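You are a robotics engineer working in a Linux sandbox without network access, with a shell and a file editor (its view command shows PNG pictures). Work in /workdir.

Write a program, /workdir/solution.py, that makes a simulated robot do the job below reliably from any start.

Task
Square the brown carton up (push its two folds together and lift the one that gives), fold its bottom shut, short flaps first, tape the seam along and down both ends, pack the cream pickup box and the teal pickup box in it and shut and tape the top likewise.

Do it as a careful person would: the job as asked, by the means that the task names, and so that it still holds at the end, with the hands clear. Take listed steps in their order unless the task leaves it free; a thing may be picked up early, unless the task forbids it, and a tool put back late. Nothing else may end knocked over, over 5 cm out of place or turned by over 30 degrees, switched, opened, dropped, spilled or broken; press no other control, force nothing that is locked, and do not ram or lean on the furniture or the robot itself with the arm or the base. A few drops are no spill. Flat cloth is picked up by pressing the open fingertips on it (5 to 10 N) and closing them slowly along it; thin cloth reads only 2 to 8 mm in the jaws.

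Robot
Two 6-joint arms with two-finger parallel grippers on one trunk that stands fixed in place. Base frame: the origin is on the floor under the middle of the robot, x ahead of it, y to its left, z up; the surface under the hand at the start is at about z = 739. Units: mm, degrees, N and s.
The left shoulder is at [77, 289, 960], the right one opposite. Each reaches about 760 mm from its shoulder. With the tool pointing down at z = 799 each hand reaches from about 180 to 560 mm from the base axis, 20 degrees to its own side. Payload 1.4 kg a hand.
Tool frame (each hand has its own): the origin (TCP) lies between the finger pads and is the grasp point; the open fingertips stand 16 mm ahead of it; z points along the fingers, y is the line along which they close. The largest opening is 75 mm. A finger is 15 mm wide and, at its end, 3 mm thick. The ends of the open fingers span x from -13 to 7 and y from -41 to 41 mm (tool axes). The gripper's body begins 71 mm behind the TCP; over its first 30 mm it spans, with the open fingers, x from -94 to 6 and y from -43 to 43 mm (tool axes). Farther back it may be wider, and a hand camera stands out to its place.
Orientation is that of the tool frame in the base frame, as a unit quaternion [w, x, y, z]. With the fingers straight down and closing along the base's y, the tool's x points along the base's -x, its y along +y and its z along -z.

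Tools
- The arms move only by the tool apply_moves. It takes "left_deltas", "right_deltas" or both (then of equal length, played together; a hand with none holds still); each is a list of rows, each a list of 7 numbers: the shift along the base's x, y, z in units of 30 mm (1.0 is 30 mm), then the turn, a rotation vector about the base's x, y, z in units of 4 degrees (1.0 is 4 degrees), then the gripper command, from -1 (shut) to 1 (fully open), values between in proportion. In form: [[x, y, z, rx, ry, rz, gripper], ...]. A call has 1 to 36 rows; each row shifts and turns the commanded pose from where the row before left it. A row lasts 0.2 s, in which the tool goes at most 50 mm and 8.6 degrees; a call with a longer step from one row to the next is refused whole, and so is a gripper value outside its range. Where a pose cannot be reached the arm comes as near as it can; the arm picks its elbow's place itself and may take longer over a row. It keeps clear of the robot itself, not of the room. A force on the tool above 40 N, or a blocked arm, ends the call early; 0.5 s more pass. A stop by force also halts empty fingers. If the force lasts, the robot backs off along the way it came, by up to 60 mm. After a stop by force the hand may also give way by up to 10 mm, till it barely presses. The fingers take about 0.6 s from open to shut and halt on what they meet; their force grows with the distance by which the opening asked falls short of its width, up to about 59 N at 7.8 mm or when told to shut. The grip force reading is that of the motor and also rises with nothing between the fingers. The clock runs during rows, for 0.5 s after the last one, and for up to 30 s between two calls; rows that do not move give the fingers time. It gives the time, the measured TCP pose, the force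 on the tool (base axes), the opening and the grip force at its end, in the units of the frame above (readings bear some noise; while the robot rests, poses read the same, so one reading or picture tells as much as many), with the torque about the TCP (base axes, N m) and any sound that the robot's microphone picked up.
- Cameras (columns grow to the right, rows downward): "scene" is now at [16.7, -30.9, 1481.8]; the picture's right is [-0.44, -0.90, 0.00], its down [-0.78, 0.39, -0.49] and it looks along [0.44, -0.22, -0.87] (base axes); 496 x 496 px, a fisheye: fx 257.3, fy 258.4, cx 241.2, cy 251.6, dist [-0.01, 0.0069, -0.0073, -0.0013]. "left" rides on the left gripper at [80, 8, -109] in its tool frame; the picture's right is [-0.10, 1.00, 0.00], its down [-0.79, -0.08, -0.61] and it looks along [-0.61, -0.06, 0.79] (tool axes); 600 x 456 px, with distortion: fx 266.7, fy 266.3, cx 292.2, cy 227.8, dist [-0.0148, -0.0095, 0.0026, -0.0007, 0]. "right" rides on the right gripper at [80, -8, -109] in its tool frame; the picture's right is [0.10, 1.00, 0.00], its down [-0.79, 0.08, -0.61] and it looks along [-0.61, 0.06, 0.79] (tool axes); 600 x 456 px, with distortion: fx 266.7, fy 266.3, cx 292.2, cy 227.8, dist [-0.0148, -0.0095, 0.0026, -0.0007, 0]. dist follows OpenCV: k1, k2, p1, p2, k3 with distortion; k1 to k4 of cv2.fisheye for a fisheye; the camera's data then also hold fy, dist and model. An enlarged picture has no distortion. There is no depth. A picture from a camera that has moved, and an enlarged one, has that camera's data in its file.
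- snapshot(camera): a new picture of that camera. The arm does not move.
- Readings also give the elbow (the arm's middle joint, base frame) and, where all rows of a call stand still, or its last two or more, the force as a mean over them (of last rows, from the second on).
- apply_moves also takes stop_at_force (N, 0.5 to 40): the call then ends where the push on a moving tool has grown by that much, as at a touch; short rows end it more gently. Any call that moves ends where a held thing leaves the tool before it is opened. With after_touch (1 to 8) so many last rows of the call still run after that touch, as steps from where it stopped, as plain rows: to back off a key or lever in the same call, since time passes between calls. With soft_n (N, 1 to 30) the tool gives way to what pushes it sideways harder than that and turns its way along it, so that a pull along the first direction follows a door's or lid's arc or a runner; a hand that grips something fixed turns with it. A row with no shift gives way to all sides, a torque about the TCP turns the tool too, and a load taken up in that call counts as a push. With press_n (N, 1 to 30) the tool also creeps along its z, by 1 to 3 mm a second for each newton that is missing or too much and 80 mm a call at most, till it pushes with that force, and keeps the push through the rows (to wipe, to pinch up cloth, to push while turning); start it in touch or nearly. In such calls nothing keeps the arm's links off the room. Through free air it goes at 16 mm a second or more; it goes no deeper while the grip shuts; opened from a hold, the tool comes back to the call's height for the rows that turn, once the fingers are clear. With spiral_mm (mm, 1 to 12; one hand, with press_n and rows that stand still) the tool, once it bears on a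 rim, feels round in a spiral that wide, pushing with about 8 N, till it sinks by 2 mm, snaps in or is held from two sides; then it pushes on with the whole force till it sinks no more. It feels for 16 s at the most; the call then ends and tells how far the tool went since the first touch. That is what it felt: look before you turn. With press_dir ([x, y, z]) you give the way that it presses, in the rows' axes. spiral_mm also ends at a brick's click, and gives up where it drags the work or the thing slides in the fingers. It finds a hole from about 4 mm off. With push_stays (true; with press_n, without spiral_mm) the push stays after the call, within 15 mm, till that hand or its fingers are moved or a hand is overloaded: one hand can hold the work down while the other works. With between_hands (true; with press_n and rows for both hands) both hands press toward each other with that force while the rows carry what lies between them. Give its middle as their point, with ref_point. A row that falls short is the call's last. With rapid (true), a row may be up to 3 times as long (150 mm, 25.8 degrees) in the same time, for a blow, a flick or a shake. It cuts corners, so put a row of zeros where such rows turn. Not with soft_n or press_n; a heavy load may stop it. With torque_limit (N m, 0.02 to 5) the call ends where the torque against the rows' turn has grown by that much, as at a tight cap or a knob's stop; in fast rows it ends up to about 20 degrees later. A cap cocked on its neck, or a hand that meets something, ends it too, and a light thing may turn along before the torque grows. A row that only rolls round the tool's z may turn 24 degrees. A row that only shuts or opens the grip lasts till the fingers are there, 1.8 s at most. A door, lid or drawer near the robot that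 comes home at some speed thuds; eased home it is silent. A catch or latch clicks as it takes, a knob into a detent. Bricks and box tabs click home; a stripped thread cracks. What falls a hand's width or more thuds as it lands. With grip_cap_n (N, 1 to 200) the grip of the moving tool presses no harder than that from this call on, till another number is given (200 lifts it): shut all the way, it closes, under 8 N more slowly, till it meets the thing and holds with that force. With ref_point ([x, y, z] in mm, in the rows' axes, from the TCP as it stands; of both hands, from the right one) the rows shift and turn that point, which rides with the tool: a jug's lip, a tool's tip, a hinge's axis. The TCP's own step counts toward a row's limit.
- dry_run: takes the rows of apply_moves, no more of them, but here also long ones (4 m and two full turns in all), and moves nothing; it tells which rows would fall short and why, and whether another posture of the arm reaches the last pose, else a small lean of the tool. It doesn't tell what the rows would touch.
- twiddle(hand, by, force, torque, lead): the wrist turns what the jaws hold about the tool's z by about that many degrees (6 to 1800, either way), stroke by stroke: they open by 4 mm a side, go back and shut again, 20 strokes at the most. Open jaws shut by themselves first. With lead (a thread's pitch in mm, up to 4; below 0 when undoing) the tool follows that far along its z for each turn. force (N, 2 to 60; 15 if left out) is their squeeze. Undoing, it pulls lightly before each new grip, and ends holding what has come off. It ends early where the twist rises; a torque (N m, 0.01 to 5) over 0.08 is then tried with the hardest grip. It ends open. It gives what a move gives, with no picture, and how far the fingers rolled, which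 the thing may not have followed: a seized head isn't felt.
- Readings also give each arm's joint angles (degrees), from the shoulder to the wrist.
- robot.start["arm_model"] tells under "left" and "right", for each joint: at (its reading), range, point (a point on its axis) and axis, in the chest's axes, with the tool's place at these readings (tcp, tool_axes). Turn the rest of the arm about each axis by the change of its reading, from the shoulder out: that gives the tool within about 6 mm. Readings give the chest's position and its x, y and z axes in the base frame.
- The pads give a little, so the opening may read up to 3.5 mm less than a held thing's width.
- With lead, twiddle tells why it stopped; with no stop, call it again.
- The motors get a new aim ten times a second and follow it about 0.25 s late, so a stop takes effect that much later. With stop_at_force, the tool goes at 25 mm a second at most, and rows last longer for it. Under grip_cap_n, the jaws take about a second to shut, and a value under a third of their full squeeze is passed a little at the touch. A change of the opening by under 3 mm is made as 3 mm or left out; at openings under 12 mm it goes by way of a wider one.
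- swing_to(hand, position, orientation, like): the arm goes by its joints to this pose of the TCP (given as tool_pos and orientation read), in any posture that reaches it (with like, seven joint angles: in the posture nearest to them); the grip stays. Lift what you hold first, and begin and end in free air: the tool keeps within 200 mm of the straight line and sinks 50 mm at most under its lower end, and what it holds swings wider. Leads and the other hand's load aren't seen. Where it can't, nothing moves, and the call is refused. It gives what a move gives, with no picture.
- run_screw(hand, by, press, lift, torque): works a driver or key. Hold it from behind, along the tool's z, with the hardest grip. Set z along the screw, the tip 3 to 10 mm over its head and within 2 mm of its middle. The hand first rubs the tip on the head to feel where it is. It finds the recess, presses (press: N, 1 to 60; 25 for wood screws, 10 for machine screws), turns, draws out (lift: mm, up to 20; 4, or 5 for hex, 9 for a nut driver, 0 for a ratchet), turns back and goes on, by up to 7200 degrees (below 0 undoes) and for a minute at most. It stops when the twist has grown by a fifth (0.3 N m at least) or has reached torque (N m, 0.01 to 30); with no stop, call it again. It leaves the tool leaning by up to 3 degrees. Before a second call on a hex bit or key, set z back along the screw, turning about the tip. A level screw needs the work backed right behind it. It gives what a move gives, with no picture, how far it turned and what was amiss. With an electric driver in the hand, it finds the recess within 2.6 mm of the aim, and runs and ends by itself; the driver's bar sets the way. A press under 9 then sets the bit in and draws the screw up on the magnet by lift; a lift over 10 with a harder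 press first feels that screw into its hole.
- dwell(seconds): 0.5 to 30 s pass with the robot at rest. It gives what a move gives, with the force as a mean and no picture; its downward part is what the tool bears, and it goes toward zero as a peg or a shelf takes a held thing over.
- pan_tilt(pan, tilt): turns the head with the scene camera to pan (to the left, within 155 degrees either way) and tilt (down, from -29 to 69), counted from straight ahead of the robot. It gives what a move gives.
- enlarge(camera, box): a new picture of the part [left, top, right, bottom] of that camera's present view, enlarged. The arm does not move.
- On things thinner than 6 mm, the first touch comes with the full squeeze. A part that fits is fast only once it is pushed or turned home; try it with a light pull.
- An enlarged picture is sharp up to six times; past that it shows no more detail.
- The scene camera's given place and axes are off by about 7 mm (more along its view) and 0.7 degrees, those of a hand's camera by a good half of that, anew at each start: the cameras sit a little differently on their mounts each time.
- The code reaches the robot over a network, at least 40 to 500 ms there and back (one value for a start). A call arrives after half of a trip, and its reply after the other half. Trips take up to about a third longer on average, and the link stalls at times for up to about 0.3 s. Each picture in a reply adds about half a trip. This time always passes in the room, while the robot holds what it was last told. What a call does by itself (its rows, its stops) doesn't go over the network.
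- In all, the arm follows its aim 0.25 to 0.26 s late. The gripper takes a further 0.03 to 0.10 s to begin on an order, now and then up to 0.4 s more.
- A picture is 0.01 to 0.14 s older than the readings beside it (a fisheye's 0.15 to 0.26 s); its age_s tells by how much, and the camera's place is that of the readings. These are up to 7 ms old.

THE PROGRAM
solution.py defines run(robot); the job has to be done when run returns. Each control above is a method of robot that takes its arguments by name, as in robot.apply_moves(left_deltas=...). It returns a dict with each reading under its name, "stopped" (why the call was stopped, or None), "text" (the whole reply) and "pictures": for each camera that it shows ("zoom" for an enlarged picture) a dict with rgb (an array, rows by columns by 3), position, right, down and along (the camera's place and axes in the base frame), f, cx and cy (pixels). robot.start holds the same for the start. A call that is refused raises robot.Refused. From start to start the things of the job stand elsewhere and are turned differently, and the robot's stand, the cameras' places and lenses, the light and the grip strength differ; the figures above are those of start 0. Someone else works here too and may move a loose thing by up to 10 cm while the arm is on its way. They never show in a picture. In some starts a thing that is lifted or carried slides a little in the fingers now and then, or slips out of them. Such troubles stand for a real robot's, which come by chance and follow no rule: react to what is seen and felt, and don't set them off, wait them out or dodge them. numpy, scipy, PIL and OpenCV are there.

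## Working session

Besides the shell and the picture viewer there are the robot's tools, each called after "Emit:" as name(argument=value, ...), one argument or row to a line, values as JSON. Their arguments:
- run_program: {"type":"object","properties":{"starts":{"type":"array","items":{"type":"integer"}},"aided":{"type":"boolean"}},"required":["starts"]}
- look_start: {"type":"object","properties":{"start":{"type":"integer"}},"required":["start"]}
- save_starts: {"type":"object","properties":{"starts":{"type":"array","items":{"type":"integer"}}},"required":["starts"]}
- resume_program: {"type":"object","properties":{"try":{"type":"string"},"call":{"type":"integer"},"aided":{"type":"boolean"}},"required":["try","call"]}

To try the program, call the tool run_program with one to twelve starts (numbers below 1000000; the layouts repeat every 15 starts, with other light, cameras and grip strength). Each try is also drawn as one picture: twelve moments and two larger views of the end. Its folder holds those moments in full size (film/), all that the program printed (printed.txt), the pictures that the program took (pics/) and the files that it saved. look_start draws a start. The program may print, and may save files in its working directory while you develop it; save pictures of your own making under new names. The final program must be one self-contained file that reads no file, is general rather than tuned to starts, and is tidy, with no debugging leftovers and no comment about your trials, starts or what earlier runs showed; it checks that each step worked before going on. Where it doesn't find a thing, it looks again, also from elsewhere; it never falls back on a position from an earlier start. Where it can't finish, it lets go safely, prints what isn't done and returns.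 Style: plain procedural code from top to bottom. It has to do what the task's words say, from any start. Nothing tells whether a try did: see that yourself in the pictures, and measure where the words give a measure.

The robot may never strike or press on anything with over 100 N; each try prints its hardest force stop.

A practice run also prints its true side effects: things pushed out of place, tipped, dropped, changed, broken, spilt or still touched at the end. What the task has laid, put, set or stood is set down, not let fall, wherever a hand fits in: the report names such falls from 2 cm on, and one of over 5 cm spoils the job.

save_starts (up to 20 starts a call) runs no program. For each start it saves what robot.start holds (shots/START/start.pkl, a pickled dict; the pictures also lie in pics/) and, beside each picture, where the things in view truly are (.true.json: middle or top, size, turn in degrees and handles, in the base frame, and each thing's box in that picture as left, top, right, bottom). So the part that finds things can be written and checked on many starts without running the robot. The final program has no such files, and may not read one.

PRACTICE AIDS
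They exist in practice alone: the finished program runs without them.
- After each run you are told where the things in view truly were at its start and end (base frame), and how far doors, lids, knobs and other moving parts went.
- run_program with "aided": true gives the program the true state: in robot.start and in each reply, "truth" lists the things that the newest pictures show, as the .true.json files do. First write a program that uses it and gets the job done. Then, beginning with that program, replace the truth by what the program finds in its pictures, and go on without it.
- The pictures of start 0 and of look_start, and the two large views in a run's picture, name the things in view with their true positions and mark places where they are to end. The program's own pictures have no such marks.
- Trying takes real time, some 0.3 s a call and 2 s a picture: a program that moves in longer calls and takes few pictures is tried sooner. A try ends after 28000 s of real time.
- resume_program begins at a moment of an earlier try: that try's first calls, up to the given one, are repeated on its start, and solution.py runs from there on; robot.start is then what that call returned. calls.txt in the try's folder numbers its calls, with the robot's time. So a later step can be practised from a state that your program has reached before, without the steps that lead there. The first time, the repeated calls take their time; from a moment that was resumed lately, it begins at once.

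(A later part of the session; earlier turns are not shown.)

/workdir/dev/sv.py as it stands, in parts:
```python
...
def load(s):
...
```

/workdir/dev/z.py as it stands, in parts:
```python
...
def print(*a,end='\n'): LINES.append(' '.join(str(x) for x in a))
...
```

View /workdir/runs/107_start101/film.png

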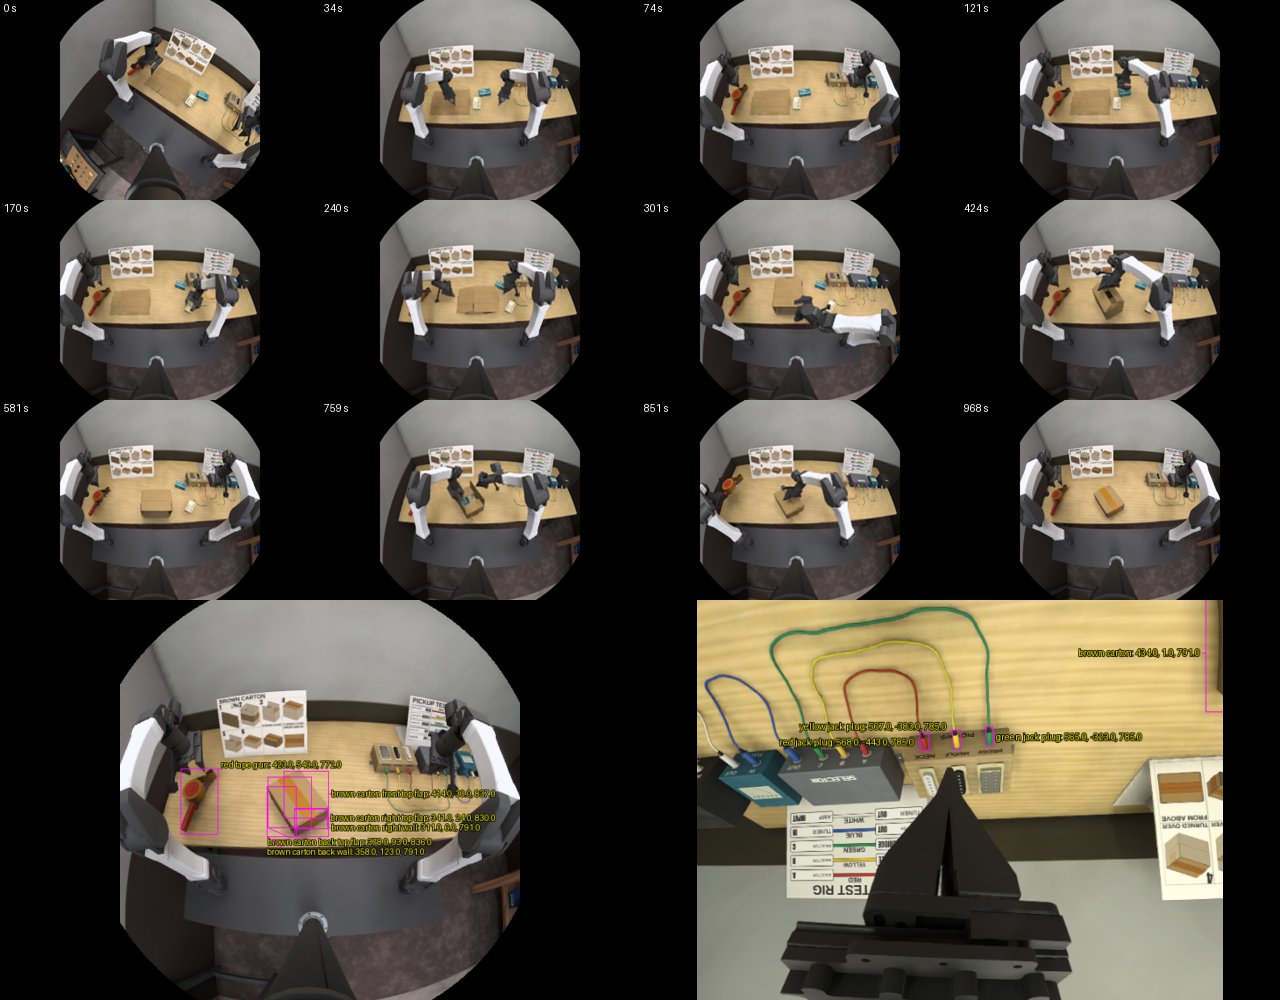

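```bash
cd /workdir && cat dev/off2.py | head -40; tail -30 runs/107_start101/calls.txt | cut -c1-160; ls runs/107_start101/pics | tail -20; cat runs/107_start101/pics/$(ls runs/107_start101/pics | grep left.json | tail -1)
```

```text
import pickle,sys,glob,json,time
for f in sorted(glob.glob('/workdir/src/[a-y]_*.py')): exec(open(f).read())
np.set_printoptions(precision=1,suppress=True,linewidth=200)
class _R: start=pickle.load(open('/workdir/shots/7/start.pkl','rb'))
set_up(_R)
exec(open('/workdir/dev/vz.py').read())
443 903.6 s apply_moves
444 909.5 s apply_moves
445 912.1 s apply_moves
446 915.8 s apply_moves
447 921.6 s apply_moves
448 921.7 s snapshot
449 925.3 s apply_moves
450 926.6 s apply_moves
451 928.6 s apply_moves
452 929.9 s apply_moves
453 930.0 s enlarge
454 931.5 s enlarge
455 933.1 s enlarge
456 940.4 s apply_moves
457 940.6 s snapshot
458 944.3 s apply_moves
459 944.4 s enlarge
460 948.5 s apply_moves
461 948.6 s snapshot
462 951.8 s apply_moves
463 953.2 s apply_moves
464 955.7 s apply_moves
465 957.7 s apply_moves
466 958.7 s apply_moves
467 960.0 s apply_moves
468 962.0 s apply_moves
469 963.2 s apply_moves
470 963.4 s snapshot
471 967.4 s apply_moves
472 967.5 s enlarge
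488_left.json
488_left.png
499_left.json
499_left.png
504_zoom.json
504_zoom.png
505_zoom.json
505_zoom.png
506_zoom.json
506_zoom.png
508_left.json
508_left.png
511_zoom.json
511_zoom.png
513_left.json
513_left.png
522_left.json
522_left.png
524_zoom.json
524_zoom.png
{"position": [252.4, 567.3, 906.9], "right": [0.2588, 0.9645, 0.0509], "down": [0.3775, -0.1495, 0.9138], "along": [0.8891, -0.2173, -0.4028], "f": 266.7, "cx": 292.2, "cy": 227.8, "fy": 266.3, "dist": [-0.0148, -0.0095, 0.0026, -0.0007, 0], "model": "radial", "age_s": 0.047}
```

```bash
cd /workdir && cat dev/vz.py | head -40; cat > dev/vc.py <<'EOF'
"""Check sheet of clean runs: per start, bottom strip (head, far end), last view of open packed carton, top strip (head, far end)."""
import sys,glob,json,cv2,numpy as np
rows=[]
for r in sys.argv[1:]:
    fs=sorted(glob.glob('/workdir/runs/%s/pics/*.json'%r),key=lambda f:int(f.split('/')[-1].split('_')[0]))
    J=[json.load(open(f)) for f in fs]
    far=[i for i,(f,j) in enumerate(zip(fs,J)) if f.endswith('left.json') and all(fs[i-k].endswith('zoom.json') for k in (1,2,3)) and j['along'][1]<-0.2 and j['position'][0]>430 and j['position'][2]>900]
    print(r,[(fs[i].split('/')[-1],np.round(J[i]['position']).tolist(),np.round(J[i]['along'],2).tolist()) for i in far])
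EOF
python3 dev/vc.py 107_start101 107_start106; cat runs/107_start101/pics/508_left.json
```

```text
def draw(pic,blocks,im=None,k=1,col=(0,255,255)):
    if im is None: im=cv2.resize(pic['rgb'],None,fx=k,fy=k,interpolation=cv2.INTER_CUBIC)
    o,t=edge_pieces(blocks); p,w=(t@blocks[o]).transpose(1,0,2); s=~hidden(p,pic['place'],blocks)
    for a,b in zip(project(pic,(p-w*4)[s]),project(pic,(p+w*4)[s])):
        if abs(np.r_[a,b]).max()<3000: cv2.line(im,tuple((((a+.5)*k-.5)*16).astype(int).tolist()),tuple((((b+.5)*k-.5)*16).astype(int).tolist()),col,1,cv2.LINE_AA,4)
    return im
def tile(o,cols,w=None):
    if w: o=[cv2.resize(i,(w,w),interpolation=cv2.INTER_AREA) for i in o]
    o=o+[o[0]*0]*(-len(o)%cols); cv2.imwrite('/workdir/m.png',np.vstack([np.hstack(o[i:i+cols]) for i in range(0,len(o),cols)])[:,:,::-1])
def pics_of(r): return pickle.load(open(sorted(glob.glob('/workdir/runs/%s*'%r))[-1]+'/pics.pkl','rb'))
def pushing(hand, at=TIP):
    """The force with which a point of the tool presses on something."""
    q = inverse(hand, *reading(hand))[0]
    p, axes, points, pins = forward(hand, q)
    trust = GIVE / STICTION
    levers = np.cross(pins, p + axes @ at - points) / 1000
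    return np.linalg.lstsq(levers * trust[:, None], (strain(hand) - torques(hand, q, NO_PUSH)[1]) * trust, rcond=None)[0]


107_start101 [('303_left.json', [532.0, 288.0, 916.0], [-0.06, -1.0, 0.04])]
107_start106 [('301_left.json', [519.0, 287.0, 911.0], [-0.0, -1.0, 0.04])]
{"position": [537.1, 300.7, 846.4], "right": [0.9944, -0.0491, 0.0928], "down": [-0.0905, 0.0449, 0.9949], "along": [-0.053, -0.9978, 0.0402], "f": 266.7, "cx": 292.2, "cy": 227.8, "fy": 266.3, "dist": [-0.0148, -0.0095, 0.0026, -0.0007, 0], "model": "radial", "age_s": 0.031}
```

```bash
cd /workdir && cat > dev/vc.py <<'EOF'
"""Check sheet of clean runs: per start, bottom strip (head, far end), packed carton, top strip (head, far end)."""
import sys,glob,json,cv2,numpy as np
W=240; rows=[]
for r in sys.argv[1:]:
    fs=sorted(glob.glob('/workdir/runs/%s/pics/*.json'%r),key=lambda f:int(f.split('/')[-1].split('_')[0]))
    J=[json.load(open(f)) for f in fs]
    far=[i for i,(f,j) in enumerate(zip(fs,J)) if f.endswith('left.json') and all(fs[i-k].endswith('zoom.json') for k in (1,2,3)) and j['along'][1]<-0.97]
    rd=lambda i:cv2.imread(fs[i][:-4]+'png')
    best=None
    for i in range(far[0],far[-1]):
        if fs[i].endswith('zoom.json'):
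            im=rd(i); h=im.shape[0]; c=cv2.cvtColor(im[h//3:2*h//3,h//3:2*h//3],cv2.COLOR_BGR2HSV)
            s=((abs(c[...,0].astype(int)-95)<15)&(c[...,1]>90)).mean()
            if s>0.04: best=i
    print(r,[fs[i].split('/')[-1] for i in far],best)
    o=[rd(far[0]-1),rd(far[0])[:,72:528],rd(best),rd(far[-1]-1),rd(far[-1])[:,72:528]]
    o=[cv2.resize(i,(W,W),interpolation=cv2.INTER_AREA) for i in o]
    cv2.putText(o[0],r[4:],(4,16),0,0.5,(0,0,255),1)
    rows.append(np.hstack(o))
cv2.imwrite('/workdir/m.png',np.vstack(rows))
EOF
python3 dev/vc.py 107_start10{1,2,3,4}
```

```text
107_start101 ['303_left.json', '508_left.json'] 131
107_start102 ['306_left.json', '516_left.json'] 116
107_start103 ['329_left.json', '534_left.json'] 140
107_start104 ['306_left.json', '514_left.json'] 132
```

View /workdir/m.png

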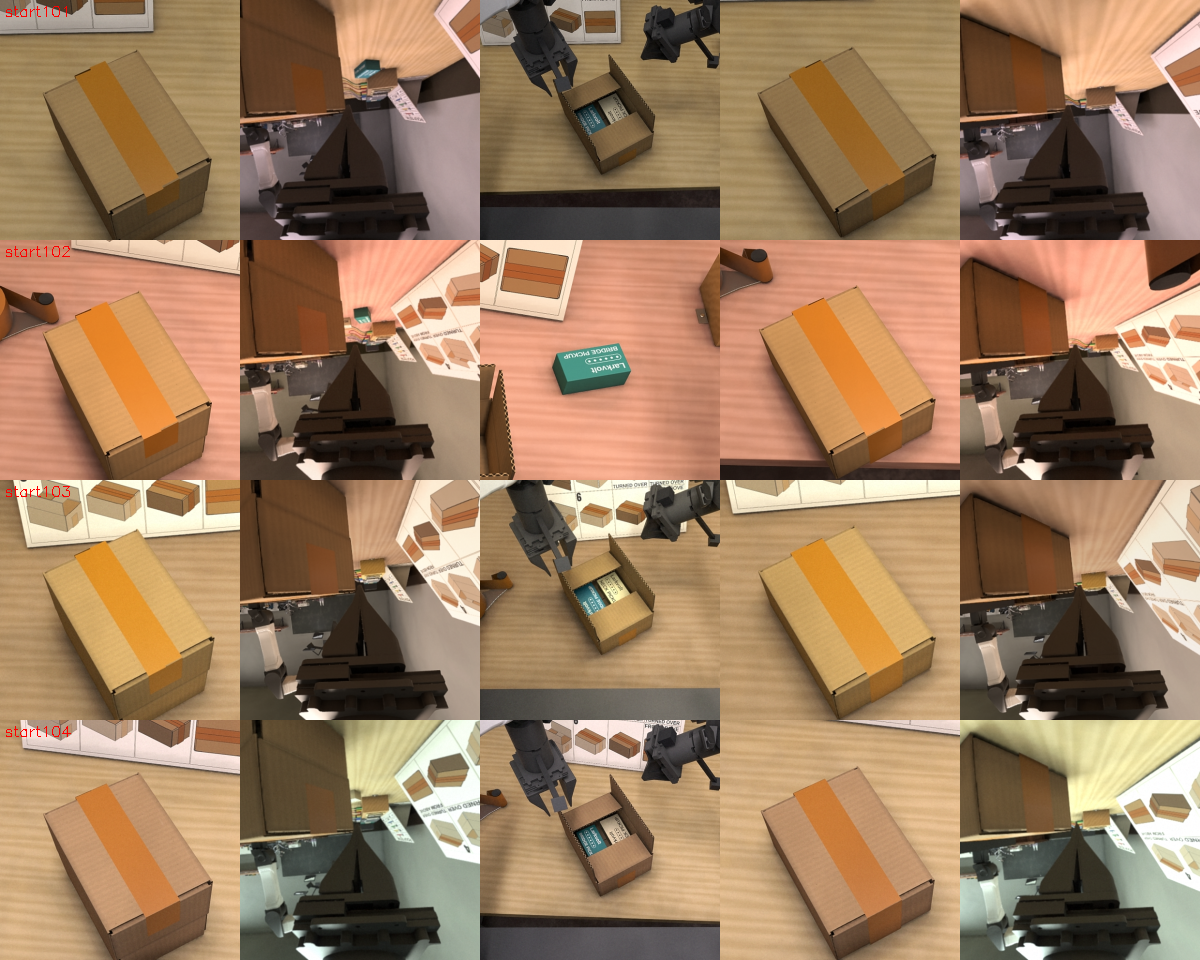

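```bash
cd /workdir && sed -i 's/-95)<15)&(c\[...,1\]>90)/-85)<25)\&(c[...,1]>60)/; s/s>0.04/s>0.035/; s/W=240/W=220/' dev/vc.py && python3 dev/vc.py 107_start10{2,5,6,7,8}
```

```text
107_start102 ['306_left.json', '516_left.json'] 129
107_start105 ['293_left.json', '501_left.json'] 129
107_start106 ['301_left.json', '517_left.json', '580_left.json'] 131
107_start107 ['304_left.json', '512_left.json'] 130
107_start108 ['289_left.json', '512_left.json'] 133
```

View /workdir/m.png

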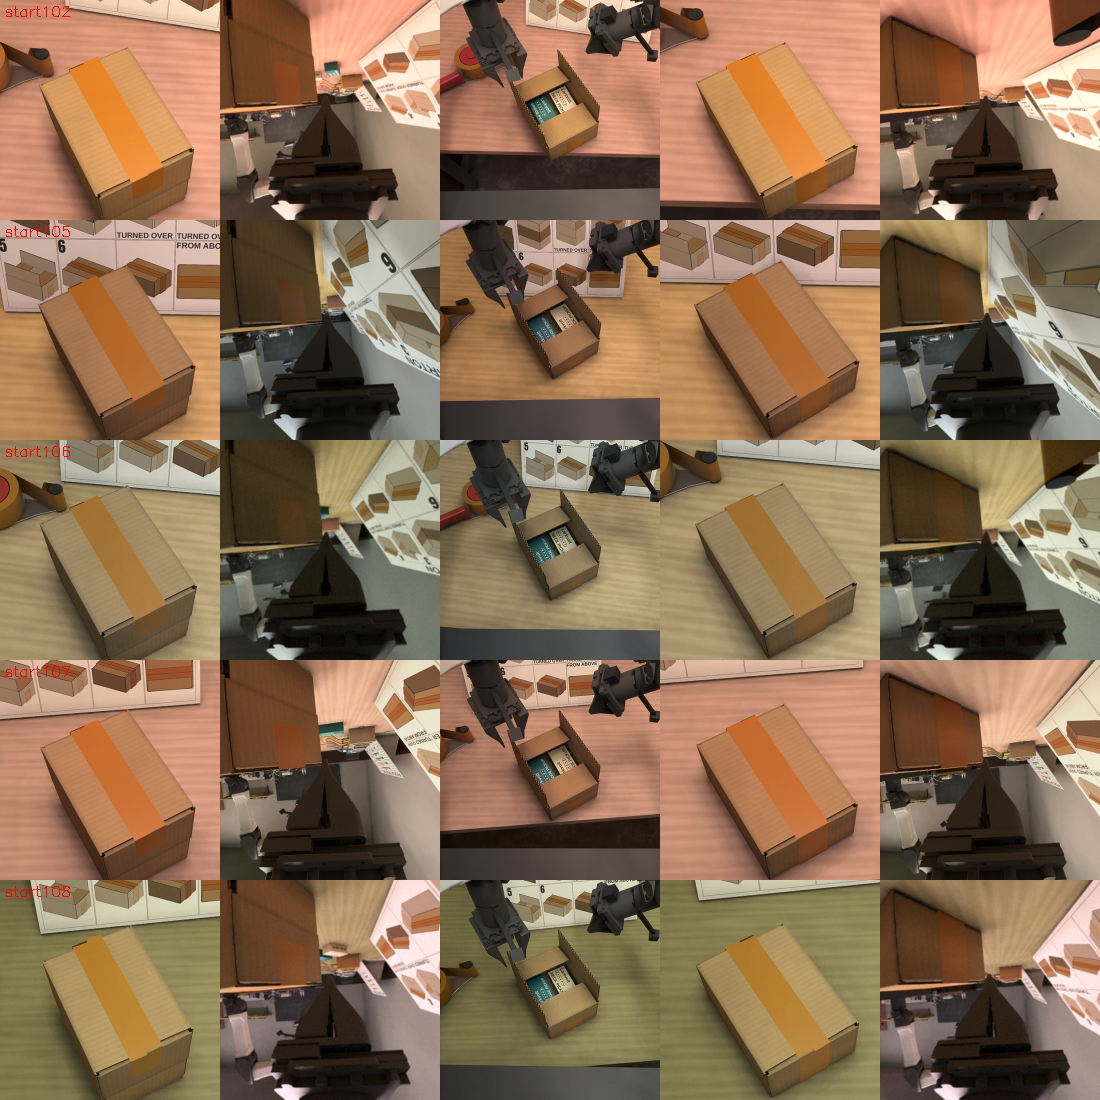

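```bash
cd /workdir && python3 - <<'EOF'
import cv2,numpy as np
o=[]
for n in ('301','517','580'):
    im=cv2.imread('runs/107_start106/pics/%s_left.png'%n)[0:260,40:340]
    print(im[100:200,100:200].reshape(-1,3).mean(0))
    o.append(cv2.resize(np.uint8(np.clip(im*2.5,0,255)),None,fx=1.3,fy=1.3))
cv2.imwrite('m.png',np.hstack(o))
EOF
grep -n "def colours" -A8 solution.py
```

```text
[25.4782 49.7637 66.0001]
[24.5013 52.1125 72.4322]
[25.4164 53.7155 74.3535]
737:def colours(pic, points):
738-    return np.log(sample(pic["rgb"], project(pic, points)) + 15.0)
739-
740-
741-def slit_darkness(values, pic):
742-    """How dark the picture is where the slits between the flat carton's upper flaps should lie."""
743-    along, across = heading(values[3]), heading(values[3] + 90)
744-    slits = [sheet(values[:3] + along * 30 + across * side * 52 + Z * 10, along, across * side * 3, 21, 19) for side in (-1, 1)]
745-    return min(0.25, *(np.median(profile) - profile.min() for profile in (colours(pic, slit).mean((0, 2)) for slit in slits)))
```

View /workdir/m.png

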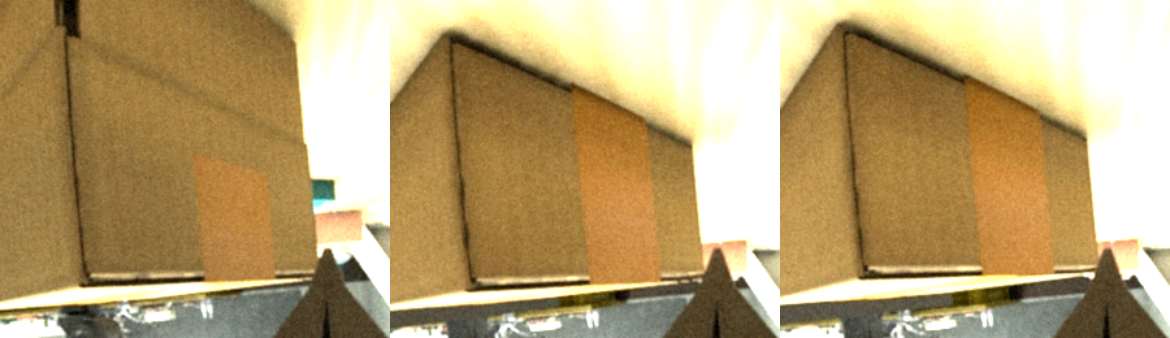

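Emit:
run_program(
  starts=[109,110,111,112,113,114,115,116],
)

```text
start 109: the program ran to its end; ended at 994 s after 472 calls; force stops 0; side effects: none; picture: runs/108_start109/film.png
truly, at the start (base frame, mm): cream pickup box middle [456.0, -176.0, 761.0], turned 129.0 degrees; brown carton inside top [366.0, 184.0, 817.0], turned -88.0 degrees; teal pickup box middle [598.0, -245.0, 761.0], turned 77.0 degrees; brown carton left bottom flap middle [327.0, 213.0, 752.0], turned to 0.0 degrees (shut 90.0, open 0.0); brown carton front bottom flap middle [324.0, 183.0, 746.0], turned to 0.0 degrees (shut 90.0, open 0.0); brown carton back bottom flap middle [328.0, 43.0, 754.0], turned to 0.0 degrees (shut 90.0, open 0.0); brown carton left wall middle [404.0, 216.0, 752.0], turned to 2.0 degrees (shut 90.0, open 0.0); brown carton back wall middle [410.0, 46.0, 754.0], turned to 178.0 degrees (shut 90.0, open 0.0); brown carton right bottom flap middle [333.0, 13.0, 748.0], turned to -0.0 degrees (shut 90.0, open 0.0); brown carton right wall middle [411.0, 16.0, 748.0], turned to 2.0 degrees (shut 90.0, open 0.0); brown carton left top flap middle [482.0, 218.0, 752.0], turned to 0.0 degrees (shut 90.0, open 0.0); brown carton front top flap middle [487.0, 188.0, 746.0], turned to 0.0 degrees (shut 90.0, open 0.0); brown carton back top flap middle [491.0, 48.0, 754.0], turned to 0.0 degrees (shut 90.0, open 0.0); brown carton right top flap middle [488.0, 18.0, 748.0], turned to -0.0 degrees (shut 90.0, open 0.0); green jack plug middle [592.0, -472.0, 786.0], turned -91.0 degrees; yellow jack plug middle [591.0, -532.0, 786.0], turned -91.0 degrees
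truly, at the end (base frame, mm): brown carton middle [424.0, 0.0, 791.0], turned -148.0 degrees; red tape gun middle [535.0, 399.0, 773.0], turned -8.0 degrees; brown carton back top flap middle [370.0, 94.0, 837.0], turned to 90.4 degrees (shut 90.0, open 0.0); brown carton left top flap middle [443.0, 98.0, 833.0], turned to 90.0 degrees (shut 90.0, open 0.0); brown carton back wall middle [351.0, 124.0, 791.0], turned to 87.9 degrees (shut 90.0, open 0.0); green jack plug middle [592.0, -472.0, 786.0], turned -91.0 degrees; brown carton left wall middle [473.0, 116.0, 791.0], turned to 92.1 degrees (shut 90.0, open 0.0); yellow jack plug middle [591.0, -532.0, 786.0], turned -91.0 degrees; brown carton front top flap middle [404.0, 30.0, 837.0], turned to 89.8 degrees (shut 90.0, open 0.0); brown carton right top flap middle [332.0, 25.0, 830.0], turned to 94.2 degrees (shut 90.0, open 0.0); red jack plug middle [590.0, -592.0, 786.0], turned -91.0 degrees; brown carton right wall middle [301.0, 7.0, 791.0], turned to 92.1 degrees (shut 90.0, open 0.0)
truly, parts that move: brown carton left bottom flap turns from 90 (shut) to 0 (open) degrees: 0 at the start, 0 to 168.7 on the way, 89.7 at the end; brown carton front bottom flap turns from 90 (shut) to 0 (open) degrees: 0 at the start, -1.4 to 90.5 on the way, 90 at the end; brown carton back bottom flap turns from 90 (shut) to 0 (open) degrees: 0 at the start, -1.5 to 90.5 on the way, 90 at the end; brown carton left wall turns from 90 (shut) to 0 (open) degrees: 2 at the start, 2 to 135 on the way, 92.1 at the end; brown carton back wall turns from 90 (shut) to 0 (open) degrees: 178 at the start, 45 to 178 on the way, 87.9 at the end; brown carton right bottom flap turns from 90 (shut) to 0 (open) degrees: -0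 at the start, -0 to 168.4 on the way, 90.8 at the end; brown carton right wall turns from 90 (shut) to 0 (open) degrees: 2 at the start, 2 to 92.6 on the way, 92.1 at the end; brown carton left top flap turns from 90 (shut) to 0 (open) degrees: 0 at the start, -2 to 130.4 on the way, 90 at the end
The carton is packed, and its bottom and top are shut and taped.

start 110: the program ran to its end; ended at 553 s after 232 calls; force stops 0; side effects: none; picture: runs/108_start110/film.png
truly, at the start (base frame, mm): brown carton middle [472.0, 170.0, 743.0], turned -86.0 degrees; cream pickup box middle [444.0, -193.0, 758.0], turned -173.0 degrees; brown carton inside top [432.0, 168.0, 815.0], turned -86.0 degrees; teal pickup box middle [463.0, -338.0, 758.0], turned 180.0 degrees; brown carton back bottom flap middle [400.0, 25.0, 752.0], turned to 0.0 degrees (shut 90.0, open 0.0); red tape gun middle [544.0, 435.0, 770.0], turned -6.0 degrees; brown carton back wall middle [481.0, 31.0, 752.0], turned to 178.0 degrees (shut 90.0, open 0.0); brown carton left bottom flap middle [393.0, 195.0, 749.0], turned to 0.0 degrees (shut 90.0, open 0.0); brown carton back top flap middle [562.0, 36.0, 752.0], turned to 0.0 degrees (shut 90.0, open 0.0); brown carton left wall middle [470.0, 200.0, 749.0], turned to 2.0 degrees (shut 90.0, open 0.0); brown carton front bottom flap middle [391.0, 165.0, 743.0], turned to 0.0 degrees (shut 90.0, open 0.0); brown carton left top flap middle [547.0, 205.0, 749.0], turned to 0.0 degrees (shut 90.0, open 0.0)
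truly, at the end (base frame, mm): brown carton middle [314.0, -80.0, 858.0], turned -80.0 degrees; cream pickup box middle [504.0, -248.0, 758.0], turned -173.0 degrees; brown carton inside top [384.0, -68.0, 897.0], turned -80.0 degrees; teal pickup box middle [463.0, -338.0, 758.0], turned 180.0 degrees; brown carton right bottom flap middle [400.0, -152.0, 927.0], turned to 38.7 degrees (shut 90.0, open 0.0); brown carton right wall middle [403.0, -174.0, 858.0], turned to 85.1 degrees (shut 90.0, open 0.0); brown carton front bottom flap middle [314.0, -80.0, 939.0], turned to 0.5 degrees (shut 90.0, open 0.0); brown carton right top flap middle [402.0, -174.0, 780.0], turned to 0.0 degrees (shut 90.0, open 0.0); brown carton back bottom flap middle [457.0, -67.0, 939.0], turned to -0.4 degrees (shut 90.0, open 0.0); green jack plug middle [567.0, -476.0, 783.0], turned -95.0 degrees; brown carton back wall middle [457.0, -67.0, 858.0], turned to 94.9 degrees (shut 90.0, open 0.0); yellow jack plug middle [562.0, -535.0, 783.0], turned -95.0 degrees; red tape gun middle [602.0, 378.0, 770.0], turned -56.0 degrees; brown carton left bottom flap middle [368.0, 26.0, 935.0], turned to 1.4 degrees (shut 90.0, open 0.0); brown carton left wall middle [368.0, 27.0, 858.0], turned to 85.1 degrees (shut 90.0, open 0.0); red jack plug middle [557.0, -595.0, 783.0], turned -95.0 degrees
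truly, parts that move: brown carton back bottom flap turns from 90 (shut) to 0 (open) degrees: 0 at the start, -1.3 to 1.2 on the way, -0.4 at the end; brown carton back wall turns from 90 (shut) to 0 (open) degrees: 178 at the start, 45 to 178 on the way, 94.9 at the end; brown carton left bottom flap turns from 90 (shut) to 0 (open) degrees: 0 at the start, -0.8 to 14.1 on the way, 1.4 at the end; brown carton back top flap turns from 90 (shut) to 0 (open) degrees: 0 at the start, 0 to 0.8 on the way, 0.8 at the end; brown carton left wall turns from 90 (shut) to 0 (open) degrees: 2 at the start, 2 to 135 on the way, 85.1 at the end; brown carton front bottom flap turns from 90 (shut) to 0 (open) degrees: 0 at the start, 0 to 0.5 on the way, 0.5 at the end; brown carton left top flap turns from 90 (shut) to 0 (open) degrees: 0 at the start, 0 to 0 on the way, 0 at the end; brown carton front top flap turns from 90 (shut) to 0 (open) degrees: 0 at the start, 0 to 0.9 on the way, 0.3 at the end
Stopped, because the short flaps would not stay folded. Not done: shutting and taping its bottom; packing the boxes; shutting and taping its top; putting the tape gun back.

start 111: the program ran to its end; ended at 1116 s after 467 calls; force stops 0; side effects: none; picture: runs/108_start111/film.png
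truly, at the start (base frame, mm): brown carton middle [410.0, 173.0, 750.0], turned -76.0 degrees; cream pickup box middle [389.0, -229.0, 766.0], turned -162.0 degrees; brown carton inside top [372.0, 163.0, 822.0], turned -76.0 degrees; teal pickup box middle [500.0, -225.0, 766.0], turned 55.0 degrees; brown carton left bottom flap middle [328.0, 184.0, 756.0], turned to 0.0 degrees (shut 90.0, open 0.0); brown carton left wall middle [403.0, 202.0, 756.0], turned to 2.0 degrees (shut 90.0, open 0.0); brown carton front bottom flap middle [331.0, 153.0, 750.0], turned to 0.0 degrees (shut 90.0, open 0.0); brown carton left top flap middle [478.0, 220.0, 756.0], turned to 0.0 degrees (shut 90.0, open 0.0); brown carton front top flap middle [489.0, 192.0, 750.0], turned to 0.0 degrees (shut 90.0, open 0.0); brown carton back bottom flap middle [364.0, 17.0, 759.0], turned to 0.0 degrees (shut 90.0, open 0.0); brown carton back wall middle [443.0, 37.0, 759.0], turned to 178.0 degrees (shut 90.0, open 0.0); brown carton right bottom flap middle [375.0, -11.0, 753.0], turned to -0.0 degrees (shut 90.0, open 0.0); brown carton right wall middle [450.0, 7.0, 753.0], turned to 2.0 degrees (shut 90.0, open 0.0); brown carton back top flap middle [522.0, 56.0, 759.0], turned to 0.0 degrees (shut 90.0, open 0.0); brown carton right top flap middle [525.0, 26.0, 753.0], turned to -0.0 degrees (shut 90.0, open 0.0); yellow jack plug middle [558.0, -413.0, 790.0], turned -88.0 degrees
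truly, at the end (base frame, mm): brown carton middle [340.0, 40.0, 865.0], turned -147.0 degrees; cream pickup box middle [390.0, -299.0, 766.0], turned -162.0 degrees; brown carton inside top [379.0, -21.0, 904.0], turned -147.0 degrees; teal pickup box middle [523.0, -267.0, 766.0], turned 55.0 degrees; green jack plug middle [556.0, -353.0, 790.0], turned -88.0 degrees; yellow jack plug middle [558.0, -413.0, 790.0], turned -88.0 degrees; red jack plug middle [561.0, -473.0, 790.0], turned -88.0 degrees; brown carton back wall middle [419.0, -81.0, 865.0], turned to 89.6 degrees (shut 90.0, open 0.0); brown carton back bottom flap middle [400.0, -51.0, 910.0], turned to 90.2 degrees (shut 90.0, open 0.0); brown carton right bottom flap middle [323.0, -56.0, 903.0], turned to 96.3 degrees (shut 90.0, open 0.0); brown carton right wall middle [294.0, -75.0, 865.0], turned to 90.4 degrees (shut 90.0, open 0.0); brown carton front bottom flap middle [360.0, 10.0, 910.0], turned to 90.7 degrees (shut 90.0, open 0.0); brown carton left bottom flap middle [436.0, 15.0, 904.0], turned to 94.9 degrees (shut 90.0, open 0.0); brown carton back top flap middle [419.0, -81.0, 784.0], turned to 0.1 degrees (shut 90.0, open 0.0); brown carton left wall middle [465.0, 34.0, 865.0], turned to 90.4 degrees (shut 90.0, open 0.0); red tape gun middle [457.0, 651.0, 794.0], turned 7.0 degrees
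truly, parts that move: brown carton left bottom flap turns from 90 (shut) to 0 (open) degrees: 0 at the start, 0 to 168.7 on the way, 94.9 at the end; brown carton left wall turns from 90 (shut) to 0 (open) degrees: 2 at the start, 2 to 135 on the way, 90.4 at the end; brown carton front bottom flap turns from 90 (shut) to 0 (open) degrees: 0 at the start, 0 to 90.7 on the way, 90.7 at the end; brown carton left top flap turns from 90 (shut) to 0 (open) degrees: 0 at the start, 0 to 0 on the way, 0 at the end; brown carton front top flap turns from 90 (shut) to 0 (open) degrees: 0 at the start, -1.6 to 2.2 on the way, 1.3 at the end; brown carton back bottom flap turns from 90 (shut) to 0 (open) degrees: 0 at the start, -1.2 to 90.4 on the way, 90.2 at the end; brown carton back wall turns from 90 (shut) to 0 (open) degrees: 178 at the start, 45 to 178 on the way, 89.6 at the end; brown carton right bottom flap turns from 90 (shut) to 0 (open) degrees: -0 at the start, -0 to 168.3 on the way, 96.3 at the end
Stopped, because the gun could not be put in its place. Not done: shutting and taping its bottom; packing the boxes; shutting and taping its top; putting the tape gun back.

start 112: the program ran to its end; ended at 999 s after 451 calls; force stops 0; side effects: none; picture: runs/108_start112/film.png
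truly, at the start (base frame, mm): brown carton middle [338.0, 150.0, 740.0], turned -77.0 degrees; cream pickup box middle [253.0, -195.0, 755.0], turned -36.0 degrees; brown carton inside top [299.0, 141.0, 811.0], turned -77.0 degrees; teal pickup box middle [374.0, -220.0, 755.0], turned -57.0 degrees; brown carton left wall middle [331.0, 179.0, 746.0], turned to 2.0 degrees (shut 90.0, open 0.0); brown carton left top flap middle [406.0, 197.0, 746.0], turned to 0.0 degrees (shut 90.0, open 0.0); brown carton front top flap middle [417.0, 168.0, 740.0], turned to 0.0 degrees (shut 90.0, open 0.0); yellow jack plug middle [478.0, -519.0, 780.0], turned -93.0 degrees; brown carton left bottom flap middle [255.0, 162.0, 746.0], turned to 0.0 degrees (shut 90.0, open 0.0); red jack plug middle [475.0, -579.0, 780.0], turned -93.0 degrees; green jack plug middle [481.0, -459.0, 780.0], turned -93.0 degrees; brown carton front bottom flap middle [258.0, 132.0, 740.0], turned to 0.0 degrees (shut 90.0, open 0.0); brown carton back wall middle [369.0, 14.0, 748.0], turned to 178.0 degrees (shut 90.0, open 0.0); brown carton back top flap middle [449.0, 32.0, 748.0], turned to 0.0 degrees (shut 90.0, open 0.0); brown carton back bottom flap middle [290.0, -5.0, 748.0], turned to 0.0 degrees (shut 90.0, open 0.0); brown carton right wall middle [376.0, -16.0, 742.0], turned to 2.0 degrees (shut 90.0, open 0.0)
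truly, at the end (base frame, mm): brown carton middle [408.0, 0.0, 785.0], turned -149.0 degrees; green jack plug middle [481.0, -459.0, 780.0], turned -93.0 degrees; red tape gun middle [415.0, 458.0, 767.0], turned -33.0 degrees; yellow jack plug middle [478.0, -519.0, 780.0], turned -93.0 degrees; brown carton back top flap middle [355.0, 95.0, 831.0], turned to 90.4 degrees (shut 90.0, open 0.0); brown carton left top flap middle [428.0, 98.0, 827.0], turned to 90.0 degrees (shut 90.0, open 0.0); red jack plug middle [475.0, -579.0, 780.0], turned -93.0 degrees; brown carton back wall middle [336.0, 125.0, 785.0], turned to 88.5 degrees (shut 90.0, open 0.0); brown carton left wall middle [459.0, 116.0, 785.0], turned to 91.5 degrees (shut 90.0, open 0.0); brown carton front top flap middle [389.0, 31.0, 831.0], turned to 90.2 degrees (shut 90.0, open 0.0); brown carton left bottom flap middle [428.0, 98.0, 743.0], turned to 89.7 degrees (shut 90.0, open 0.0); brown carton back bottom flap middle [355.0, 95.0, 740.0], turned to 90.0 degrees (shut 90.0, open 0.0); brown carton right top flap middle [316.0, 27.0, 824.0], turned to 95.0 degrees (shut 90.0, open 0.0); brown carton right wall middle [285.0, 10.0, 785.0], turned to 91.5 degrees (shut 90.0, open 0.0)
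truly, parts that move: brown carton left wall turns from 90 (shut) to 0 (open) degrees: 2 at the start, 2 to 135 on the way, 91.5 at the end; brown carton left top flap turns from 90 (shut) to 0 (open) degrees: 0 at the start, -1.8 to 130.1 on the way, 90 at the end; brown carton front top flap turns from 90 (shut) to 0 (open) degrees: 0 at the start, -2.7 to 90.4 on the way, 90.2 at the end; brown carton left bottom flap turns from 90 (shut) to 0 (open) degrees: 0 at the start, 0 to 169.7 on the way, 89.7 at the end; brown carton front bottom flap turns from 90 (shut) to 0 (open) degrees: 0 at the start, 0 to 90.6 on the way, 90 at the end; brown carton back wall turns from 90 (shut) to 0 (open) degrees: 178 at the start, 45 to 178 on the way, 88.5 at the end; brown carton back top flap turns from 90 (shut) to 0 (open) degrees: 0 at the start, 0 to 90.4 on the way, 90.4 at the end; brown carton back bottom flap turns from 90 (shut) to 0 (open) degrees: 0 at the start, -1.3 to 90.5 on the way, 90 at the end
The carton is packed, and its bottom and top are shut and taped.

start 113: the program ran to its end; ended at 992 s after 477 calls; force stops 0; side effects: none; picture: runs/108_start113/film.png
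truly, at the start (base frame, mm): cream pickup box middle [472.0, -240.0, 757.0], turned -120.0 degrees; brown carton inside top [369.0, 48.0, 813.0], turned -67.0 degrees; teal pickup box middle [336.0, -205.0, 757.0], turned -79.0 degrees; brown carton back bottom flap middle [386.0, -97.0, 750.0], turned to 0.0 degrees (shut 90.0, open 0.0); brown carton left bottom flap middle [322.0, 60.0, 747.0], turned to 0.0 degrees (shut 90.0, open 0.0); brown carton front bottom flap middle [331.0, 31.0, 741.0], turned to 0.0 degrees (shut 90.0, open 0.0); brown carton back wall middle [461.0, -65.0, 750.0], turned to 178.0 degrees (shut 90.0, open 0.0); brown carton left wall middle [393.0, 91.0, 747.0], turned to 2.0 degrees (shut 90.0, open 0.0); brown carton left top flap middle [464.0, 122.0, 747.0], turned to 0.0 degrees (shut 90.0, open 0.0); brown carton back top flap middle [535.0, -32.0, 750.0], turned to 0.0 degrees (shut 90.0, open 0.0); brown carton front top flap middle [480.0, 96.0, 741.0], turned to 0.0 degrees (shut 90.0, open 0.0); red tape gun middle [522.0, 296.0, 768.0], turned -10.0 degrees; green jack plug middle [594.0, -518.0, 781.0], turned -92.0 degrees
truly, at the end (base frame, mm): brown carton middle [428.0, 0.0, 786.0], turned -148.0 degrees; red tape gun middle [524.0, 296.0, 768.0], turned -10.0 degrees; brown carton back top flap middle [374.0, 94.0, 832.0], turned to 90.4 degrees (shut 90.0, open 0.0); brown carton left top flap middle [447.0, 98.0, 828.0], turned to 90.0 degrees (shut 90.0, open 0.0); brown carton back wall middle [355.0, 124.0, 786.0], turned to 88.2 degrees (shut 90.0, open 0.0); green jack plug middle [594.0, -518.0, 781.0], turned -92.0 degrees; brown carton left wall middle [478.0, 116.0, 786.0], turned to 91.8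 degrees (shut 90.0, open 0.0); yellow jack plug middle [592.0, -578.0, 781.0], turned -92.0 degrees; brown carton front top flap middle [409.0, 30.0, 832.0], turned to 89.9 degrees (shut 90.0, open 0.0); brown carton back bottom flap middle [374.0, 94.0, 741.0], turned to 90.0 degrees (shut 90.0, open 0.0); brown carton right top flap middle [336.0, 26.0, 826.0], turned to 93.7 degrees (shut 90.0, open 0.0); red jack plug middle [590.0, -638.0, 781.0], turned -92.0 degrees; brown carton right wall middle [305.0, 8.0, 786.0], turned to 91.8 degrees (shut 90.0, open 0.0)
truly, parts that move: brown carton back bottom flap turns from 90 (shut) to 0 (open) degrees: 0 at the start, -1.2 to 90.4 on the way, 90 at the end; brown carton left bottom flap turns from 90 (shut) to 0 (open) degrees: 0 at the start, 0 to 167.8 on the way, 89.7 at the end; brown carton front bottom flap turns from 90 (shut) to 0 (open) degrees: 0 at the start, 0 to 90.6 on the way, 90 at the end; brown carton back wall turns from 90 (shut) to 0 (open) degrees: 178 at the start, 45 to 178 on the way, 88.2 at the end; brown carton left wall turns from 90 (shut) to 0 (open) degrees: 2 at the start, 2 to 135 on the way, 91.8 at the end; brown carton left top flap turns from 90 (shut) to 0 (open) degrees: 0 at the start, -1.8 to 128.8 on the way, 90 at the end; brown carton back top flap turns from 90 (shut) to 0 (open) degrees: 0 at the start, 0 to 90.4 on the way, 90.4 at the end; brown carton front top flap turns from 90 (shut) to 0 (open) degrees: 0 at the start, -1.2 to 90.4 on the way, 89.9 at the end
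The carton is packed, and its bottom and top are shut and taped.

start 114: the program ran to its end; ended at 964 s after 477 calls; force stops 0; side effects: none; picture: runs/108_start114/film.png
truly, at the start (base frame, mm): cream pickup box middle [405.0, -231.0, 753.0], turned -155.0 degrees; brown carton inside top [458.0, 157.0, 810.0], turned -93.0 degrees; teal pickup box middle [553.0, -161.0, 753.0], turned -46.0 degrees; brown carton left bottom flap middle [422.0, 189.0, 744.0], turned to 0.0 degrees (shut 90.0, open 0.0); brown carton front bottom flap middle [416.0, 159.0, 738.0], turned to 0.0 degrees (shut 90.0, open 0.0); brown carton left wall middle [499.0, 185.0, 744.0], turned to 2.0 degrees (shut 90.0, open 0.0); brown carton back bottom flap middle [409.0, 20.0, 747.0], turned to 0.0 degrees (shut 90.0, open 0.0); brown carton left top flap middle [576.0, 181.0, 744.0], turned to 0.0 degrees (shut 90.0, open 0.0); red tape gun middle [449.0, 382.0, 765.0], turned -9.0 degrees; brown carton back wall middle [490.0, 15.0, 747.0], turned to 178.0 degrees (shut 90.0, open 0.0); brown carton right bottom flap middle [411.0, -11.0, 741.0], turned to -0.0 degrees (shut 90.0, open 0.0); brown carton front top flap middle [579.0, 151.0, 738.0], turned to 0.0 degrees (shut 90.0, open 0.0); brown carton right wall middle [489.0, -15.0, 741.0], turned to 2.0 degrees (shut 90.0, open 0.0); brown carton back top flap middle [571.0, 11.0, 747.0], turned to 0.0 degrees (shut 90.0, open 0.0); brown carton right top flap middle [566.0, -19.0, 741.0], turned to -0.0 degrees (shut 90.0, open 0.0); green jack plug middle [581.0, -492.0, 778.0], turned -89.0 degrees
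truly, at the end (base frame, mm): brown carton middle [428.0, -5.0, 784.0], turned -150.0 degrees; red tape gun middle [450.0, 380.0, 765.0], turned -9.0 degrees; brown carton back top flap middle [375.0, 90.0, 829.0], turned to 90.4 degrees (shut 90.0, open 0.0); green jack plug middle [581.0, -492.0, 778.0], turned -89.0 degrees; brown carton back wall middle [357.0, 120.0, 784.0], turned to 89.6 degrees (shut 90.0, open 0.0); brown carton left top flap middle [450.0, 91.0, 826.0], turned to 90.0 degrees (shut 90.0, open 0.0); brown carton left wall middle [481.0, 109.0, 784.0], turned to 90.4 degrees (shut 90.0, open 0.0); yellow jack plug middle [583.0, -552.0, 778.0], turned -89.0 degrees; brown carton front top flap middle [410.0, 26.0, 829.0], turned to 90.3 degrees (shut 90.0, open 0.0); brown carton back bottom flap middle [375.0, 90.0, 738.0], turned to 90.0 degrees (shut 90.0, open 0.0); brown carton right top flap middle [336.0, 24.0, 823.0], turned to 93.5 degrees (shut 90.0, open 0.0); red jack plug middle [584.0, -612.0, 778.0], turned -89.0 degrees; brown carton right wall middle [305.0, 7.0, 784.0], turned to 90.4 degrees (shut 90.0, open 0.0)
truly, parts that move: brown carton left bottom flap turns from 90 (shut) to 0 (open) degrees: 0 at the start, 0 to 168.3 on the way, 89.7 at the end; brown carton front bottom flap turns from 90 (shut) to 0 (open) degrees: 0 at the start, 0 to 90.8 on the way, 90 at the end; brown carton left wall turns from 90 (shut) to 0 (open) degrees: 2 at the start, 2 to 135 on the way, 90.4 at the end; brown carton back bottom flap turns from 90 (shut) to 0 (open) degrees: 0 at the start, -1.2 to 90.7 on the way, 90 at the end; brown carton left top flap turns from 90 (shut) to 0 (open) degrees: 0 at the start, -1.7 to 130.5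 on the way, 90 at the end; brown carton back wall turns from 90 (shut) to 0 (open) degrees: 178 at the start, 45 to 178 on the way, 89.6 at the end; brown carton right bottom flap turns from 90 (shut) to 0 (open) degrees: -0 at the start, -0 to 168.5 on the way, 92 at the end; brown carton front top flap turns from 90 (shut) to 0 (open) degrees: 0 at the start, -1.7 to 90.4 on the way, 90.3 at the end
The carton is packed, and its bottom and top are shut and taped.

start 115: the program ran to its end; ended at 980 s after 483 calls; force stops 0; side effects: none; picture: runs/108_start115/film.png
truly, at the start (base frame, mm): brown carton middle [469.0, 242.0, 736.0], turned -109.0 degrees; cream pickup box middle [462.0, -88.0, 752.0], turned -40.0 degrees; brown carton inside top [431.0, 255.0, 808.0], turned -109.0 degrees; teal pickup box middle [635.0, -79.0, 752.0], turned -175.0 degrees; red jack plug middle [593.0, -466.0, 776.0], turned -88.0 degrees; yellow jack plug middle [590.0, -406.0, 776.0], turned -88.0 degrees; red tape gun middle [497.0, 569.0, 763.0], turned -2.0 degrees; brown carton left bottom flap middle [405.0, 295.0, 742.0], turned to 0.0 degrees (shut 90.0, open 0.0); brown carton front bottom flap middle [392.0, 268.0, 736.0], turned to 0.0 degrees (shut 90.0, open 0.0); brown carton left wall middle [478.0, 270.0, 742.0], turned to 2.0 degrees (shut 90.0, open 0.0)
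truly, at the end (base frame, mm): brown carton middle [418.0, -2.0, 782.0], turned -149.0 degrees; green jack plug middle [588.0, -346.0, 776.0], turned -88.0 degrees; brown carton back top flap middle [367.0, 93.0, 827.0], turned to 90.4 degrees (shut 90.0, open 0.0); yellow jack plug middle [590.0, -406.0, 776.0], turned -88.0 degrees; brown carton back wall middle [348.0, 124.0, 782.0], turned to 88.0 degrees (shut 90.0, open 0.0); red jack plug middle [593.0, -466.0, 776.0], turned -88.0 degrees; red tape gun middle [494.0, 568.0, 763.0], turned -2.0 degrees; brown carton front top flap middle [400.0, 29.0, 827.0], turned to 90.1 degrees (shut 90.0, open 0.0); brown carton right top flap middle [327.0, 26.0, 821.0], turned to 93.5 degrees (shut 90.0, open 0.0); brown carton right wall middle [296.0, 9.0, 782.0], turned to 92.0 degrees (shut 90.0, open 0.0)
truly, parts that move: brown carton left bottom flap turns from 90 (shut) to 0 (open) degrees: 0 at the start, 0 to 168.9 on the way, 89.7 at the end; brown carton front bottom flap turns from 90 (shut) to 0 (open) degrees: 0 at the start, 0 to 90.5 on the way, 90 at the end; brown carton left wall turns from 90 (shut) to 0 (open) degrees: 2 at the start, 2 to 135 on the way, 92 at the end; brown carton left top flap turns from 90 (shut) to 0 (open) degrees: 0 at the start, -1.7 to 130.2 on the way, 90 at the end; brown carton back bottom flap turns from 90 (shut) to 0 (open) degrees: 0 at the start, -1.2 to 90.5 on the way, 90 at the end; brown carton front top flap turns from 90 (shut) to 0 (open) degrees: 0 at the start, -1.8 to 90.4 on the way, 90.1 at the end; brown carton back wall turns from 90 (shut) to 0 (open) degrees: 178 at the start, 45 to 178 on the way, 88 at the end; brown carton right bottom flap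 turns from 90 (shut) to 0 (open) degrees: -0 at the start, -0 to 169.9 on the way, 89.7 at the end
The carton is packed, and its bottom and top are shut and taped.

start 116: the program ran to its end; ended at 1270 s after 594 calls; force stops 1, the hardest at 40 N; side effects: none; picture: runs/108_start116/film.png
truly, at the start (base frame, mm): cream pickup box middle [391.0, -1.0, 760.0], turned -2.0 degrees; brown carton inside top [371.0, 292.0, 817.0], turned -88.0 degrees; teal pickup box middle [495.0, -67.0, 760.0], turned -79.0 degrees; brown carton front bottom flap middle [329.0, 290.0, 745.0], turned to 0.0 degrees (shut 90.0, open 0.0); brown carton left bottom flap middle [332.0, 321.0, 752.0], turned to 0.0 degrees (shut 90.0, open 0.0); brown carton back bottom flap middle [333.0, 151.0, 754.0], turned to 0.0 degrees (shut 90.0, open 0.0); brown carton left wall middle [409.0, 323.0, 752.0], turned to 2.0 degrees (shut 90.0, open 0.0); brown carton right bottom flap middle [338.0, 121.0, 748.0], turned to -0.0 degrees (shut 90.0, open 0.0); brown carton back wall middle [414.0, 153.0, 754.0], turned to 178.0 degrees (shut 90.0, open 0.0); yellow jack plug middle [567.0, -383.0, 785.0], turned -88.0 degrees; green jack plug middle [565.0, -323.0, 785.0], turned -88.0 degrees; red jack plug middle [568.0, -443.0, 785.0], turned -88.0 degrees; brown carton left top flap middle [487.0, 325.0, 752.0], turned to 0.0 degrees (shut 90.0, open 0.0); brown carton front top flap middle [492.0, 295.0, 745.0], turned to 0.0 degrees (shut 90.0, open 0.0); brown carton back top flap middle [495.0, 155.0, 754.0], turned to 0.0 degrees (shut 90.0, open 0.0); brown carton right top flap middle [492.0, 125.0, 748.0], turned to -0.0 degrees (shut 90.0, open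 0.0)
truly, at the end (base frame, mm): brown carton middle [420.0, -78.0, 791.0], turned -147.0 degrees; yellow jack plug middle [567.0, -383.0, 785.0], turned -88.0 degrees; green jack plug middle [565.0, -323.0, 785.0], turned -88.0 degrees; red jack plug middle [568.0, -443.0, 785.0], turned -88.0 degrees; red tape gun middle [426.0, 558.0, 772.0], turned -9.0 degrees; brown carton front top flap middle [401.0, -48.0, 837.0], turned to 89.7 degrees (shut 90.0, open 0.0); brown carton right top flap middle [327.0, -53.0, 830.0], turned to 94.1 degrees (shut 90.0, open 0.0); brown carton right wall middle [296.0, -72.0, 791.0], turned to 90.7 degrees (shut 90.0, open 0.0); brown carton back top flap middle [363.0, 14.0, 836.0], turned to 90.3 degrees (shut 90.0, open 0.0); brown carton back wall middle [344.0, 44.0, 791.0], turned to 89.3 degrees (shut 90.0, open 0.0)
truly, parts that move: brown carton front bottom flap turns from 90 (shut) to 0 (open) degrees: 0 at the start, 0 to 90.6 on the way, 90 at the end; brown carton left bottom flap turns from 90 (shut) to 0 (open) degrees: 0 at the start, 0 to 168.3 on the way, 89.7 at the end; brown carton back bottom flap turns from 90 (shut) to 0 (open) degrees: 0 at the start, -1.2 to 90.4 on the way, 90 at the end; brown carton left wall turns from 90 (shut) to 0 (open) degrees: 2 at the start, 2 to 135 on the way, 90.7 at the end; brown carton right bottom flap turns from 90 (shut) to 0 (open) degrees: -0 at the start, -0 to 167.9 on the way, 90 at the end; brown carton back wall turns from 90 (shut) to 0 (open) degrees: 178 at the start, 45 to 178 on the way, 89.3 at the end; brown carton left top flap turns from 90 (shut) to 0 (open) degrees: 0 at the start, -1.7 to 130.1 on the way, 90 at the end; brown carton front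 top flap turns from 90 (shut) to 0 (open) degrees: 0 at the start, -1 to 90.4 on the way, 89.7 at the end
The carton is packed, and its bottom and top are shut and taped.
```

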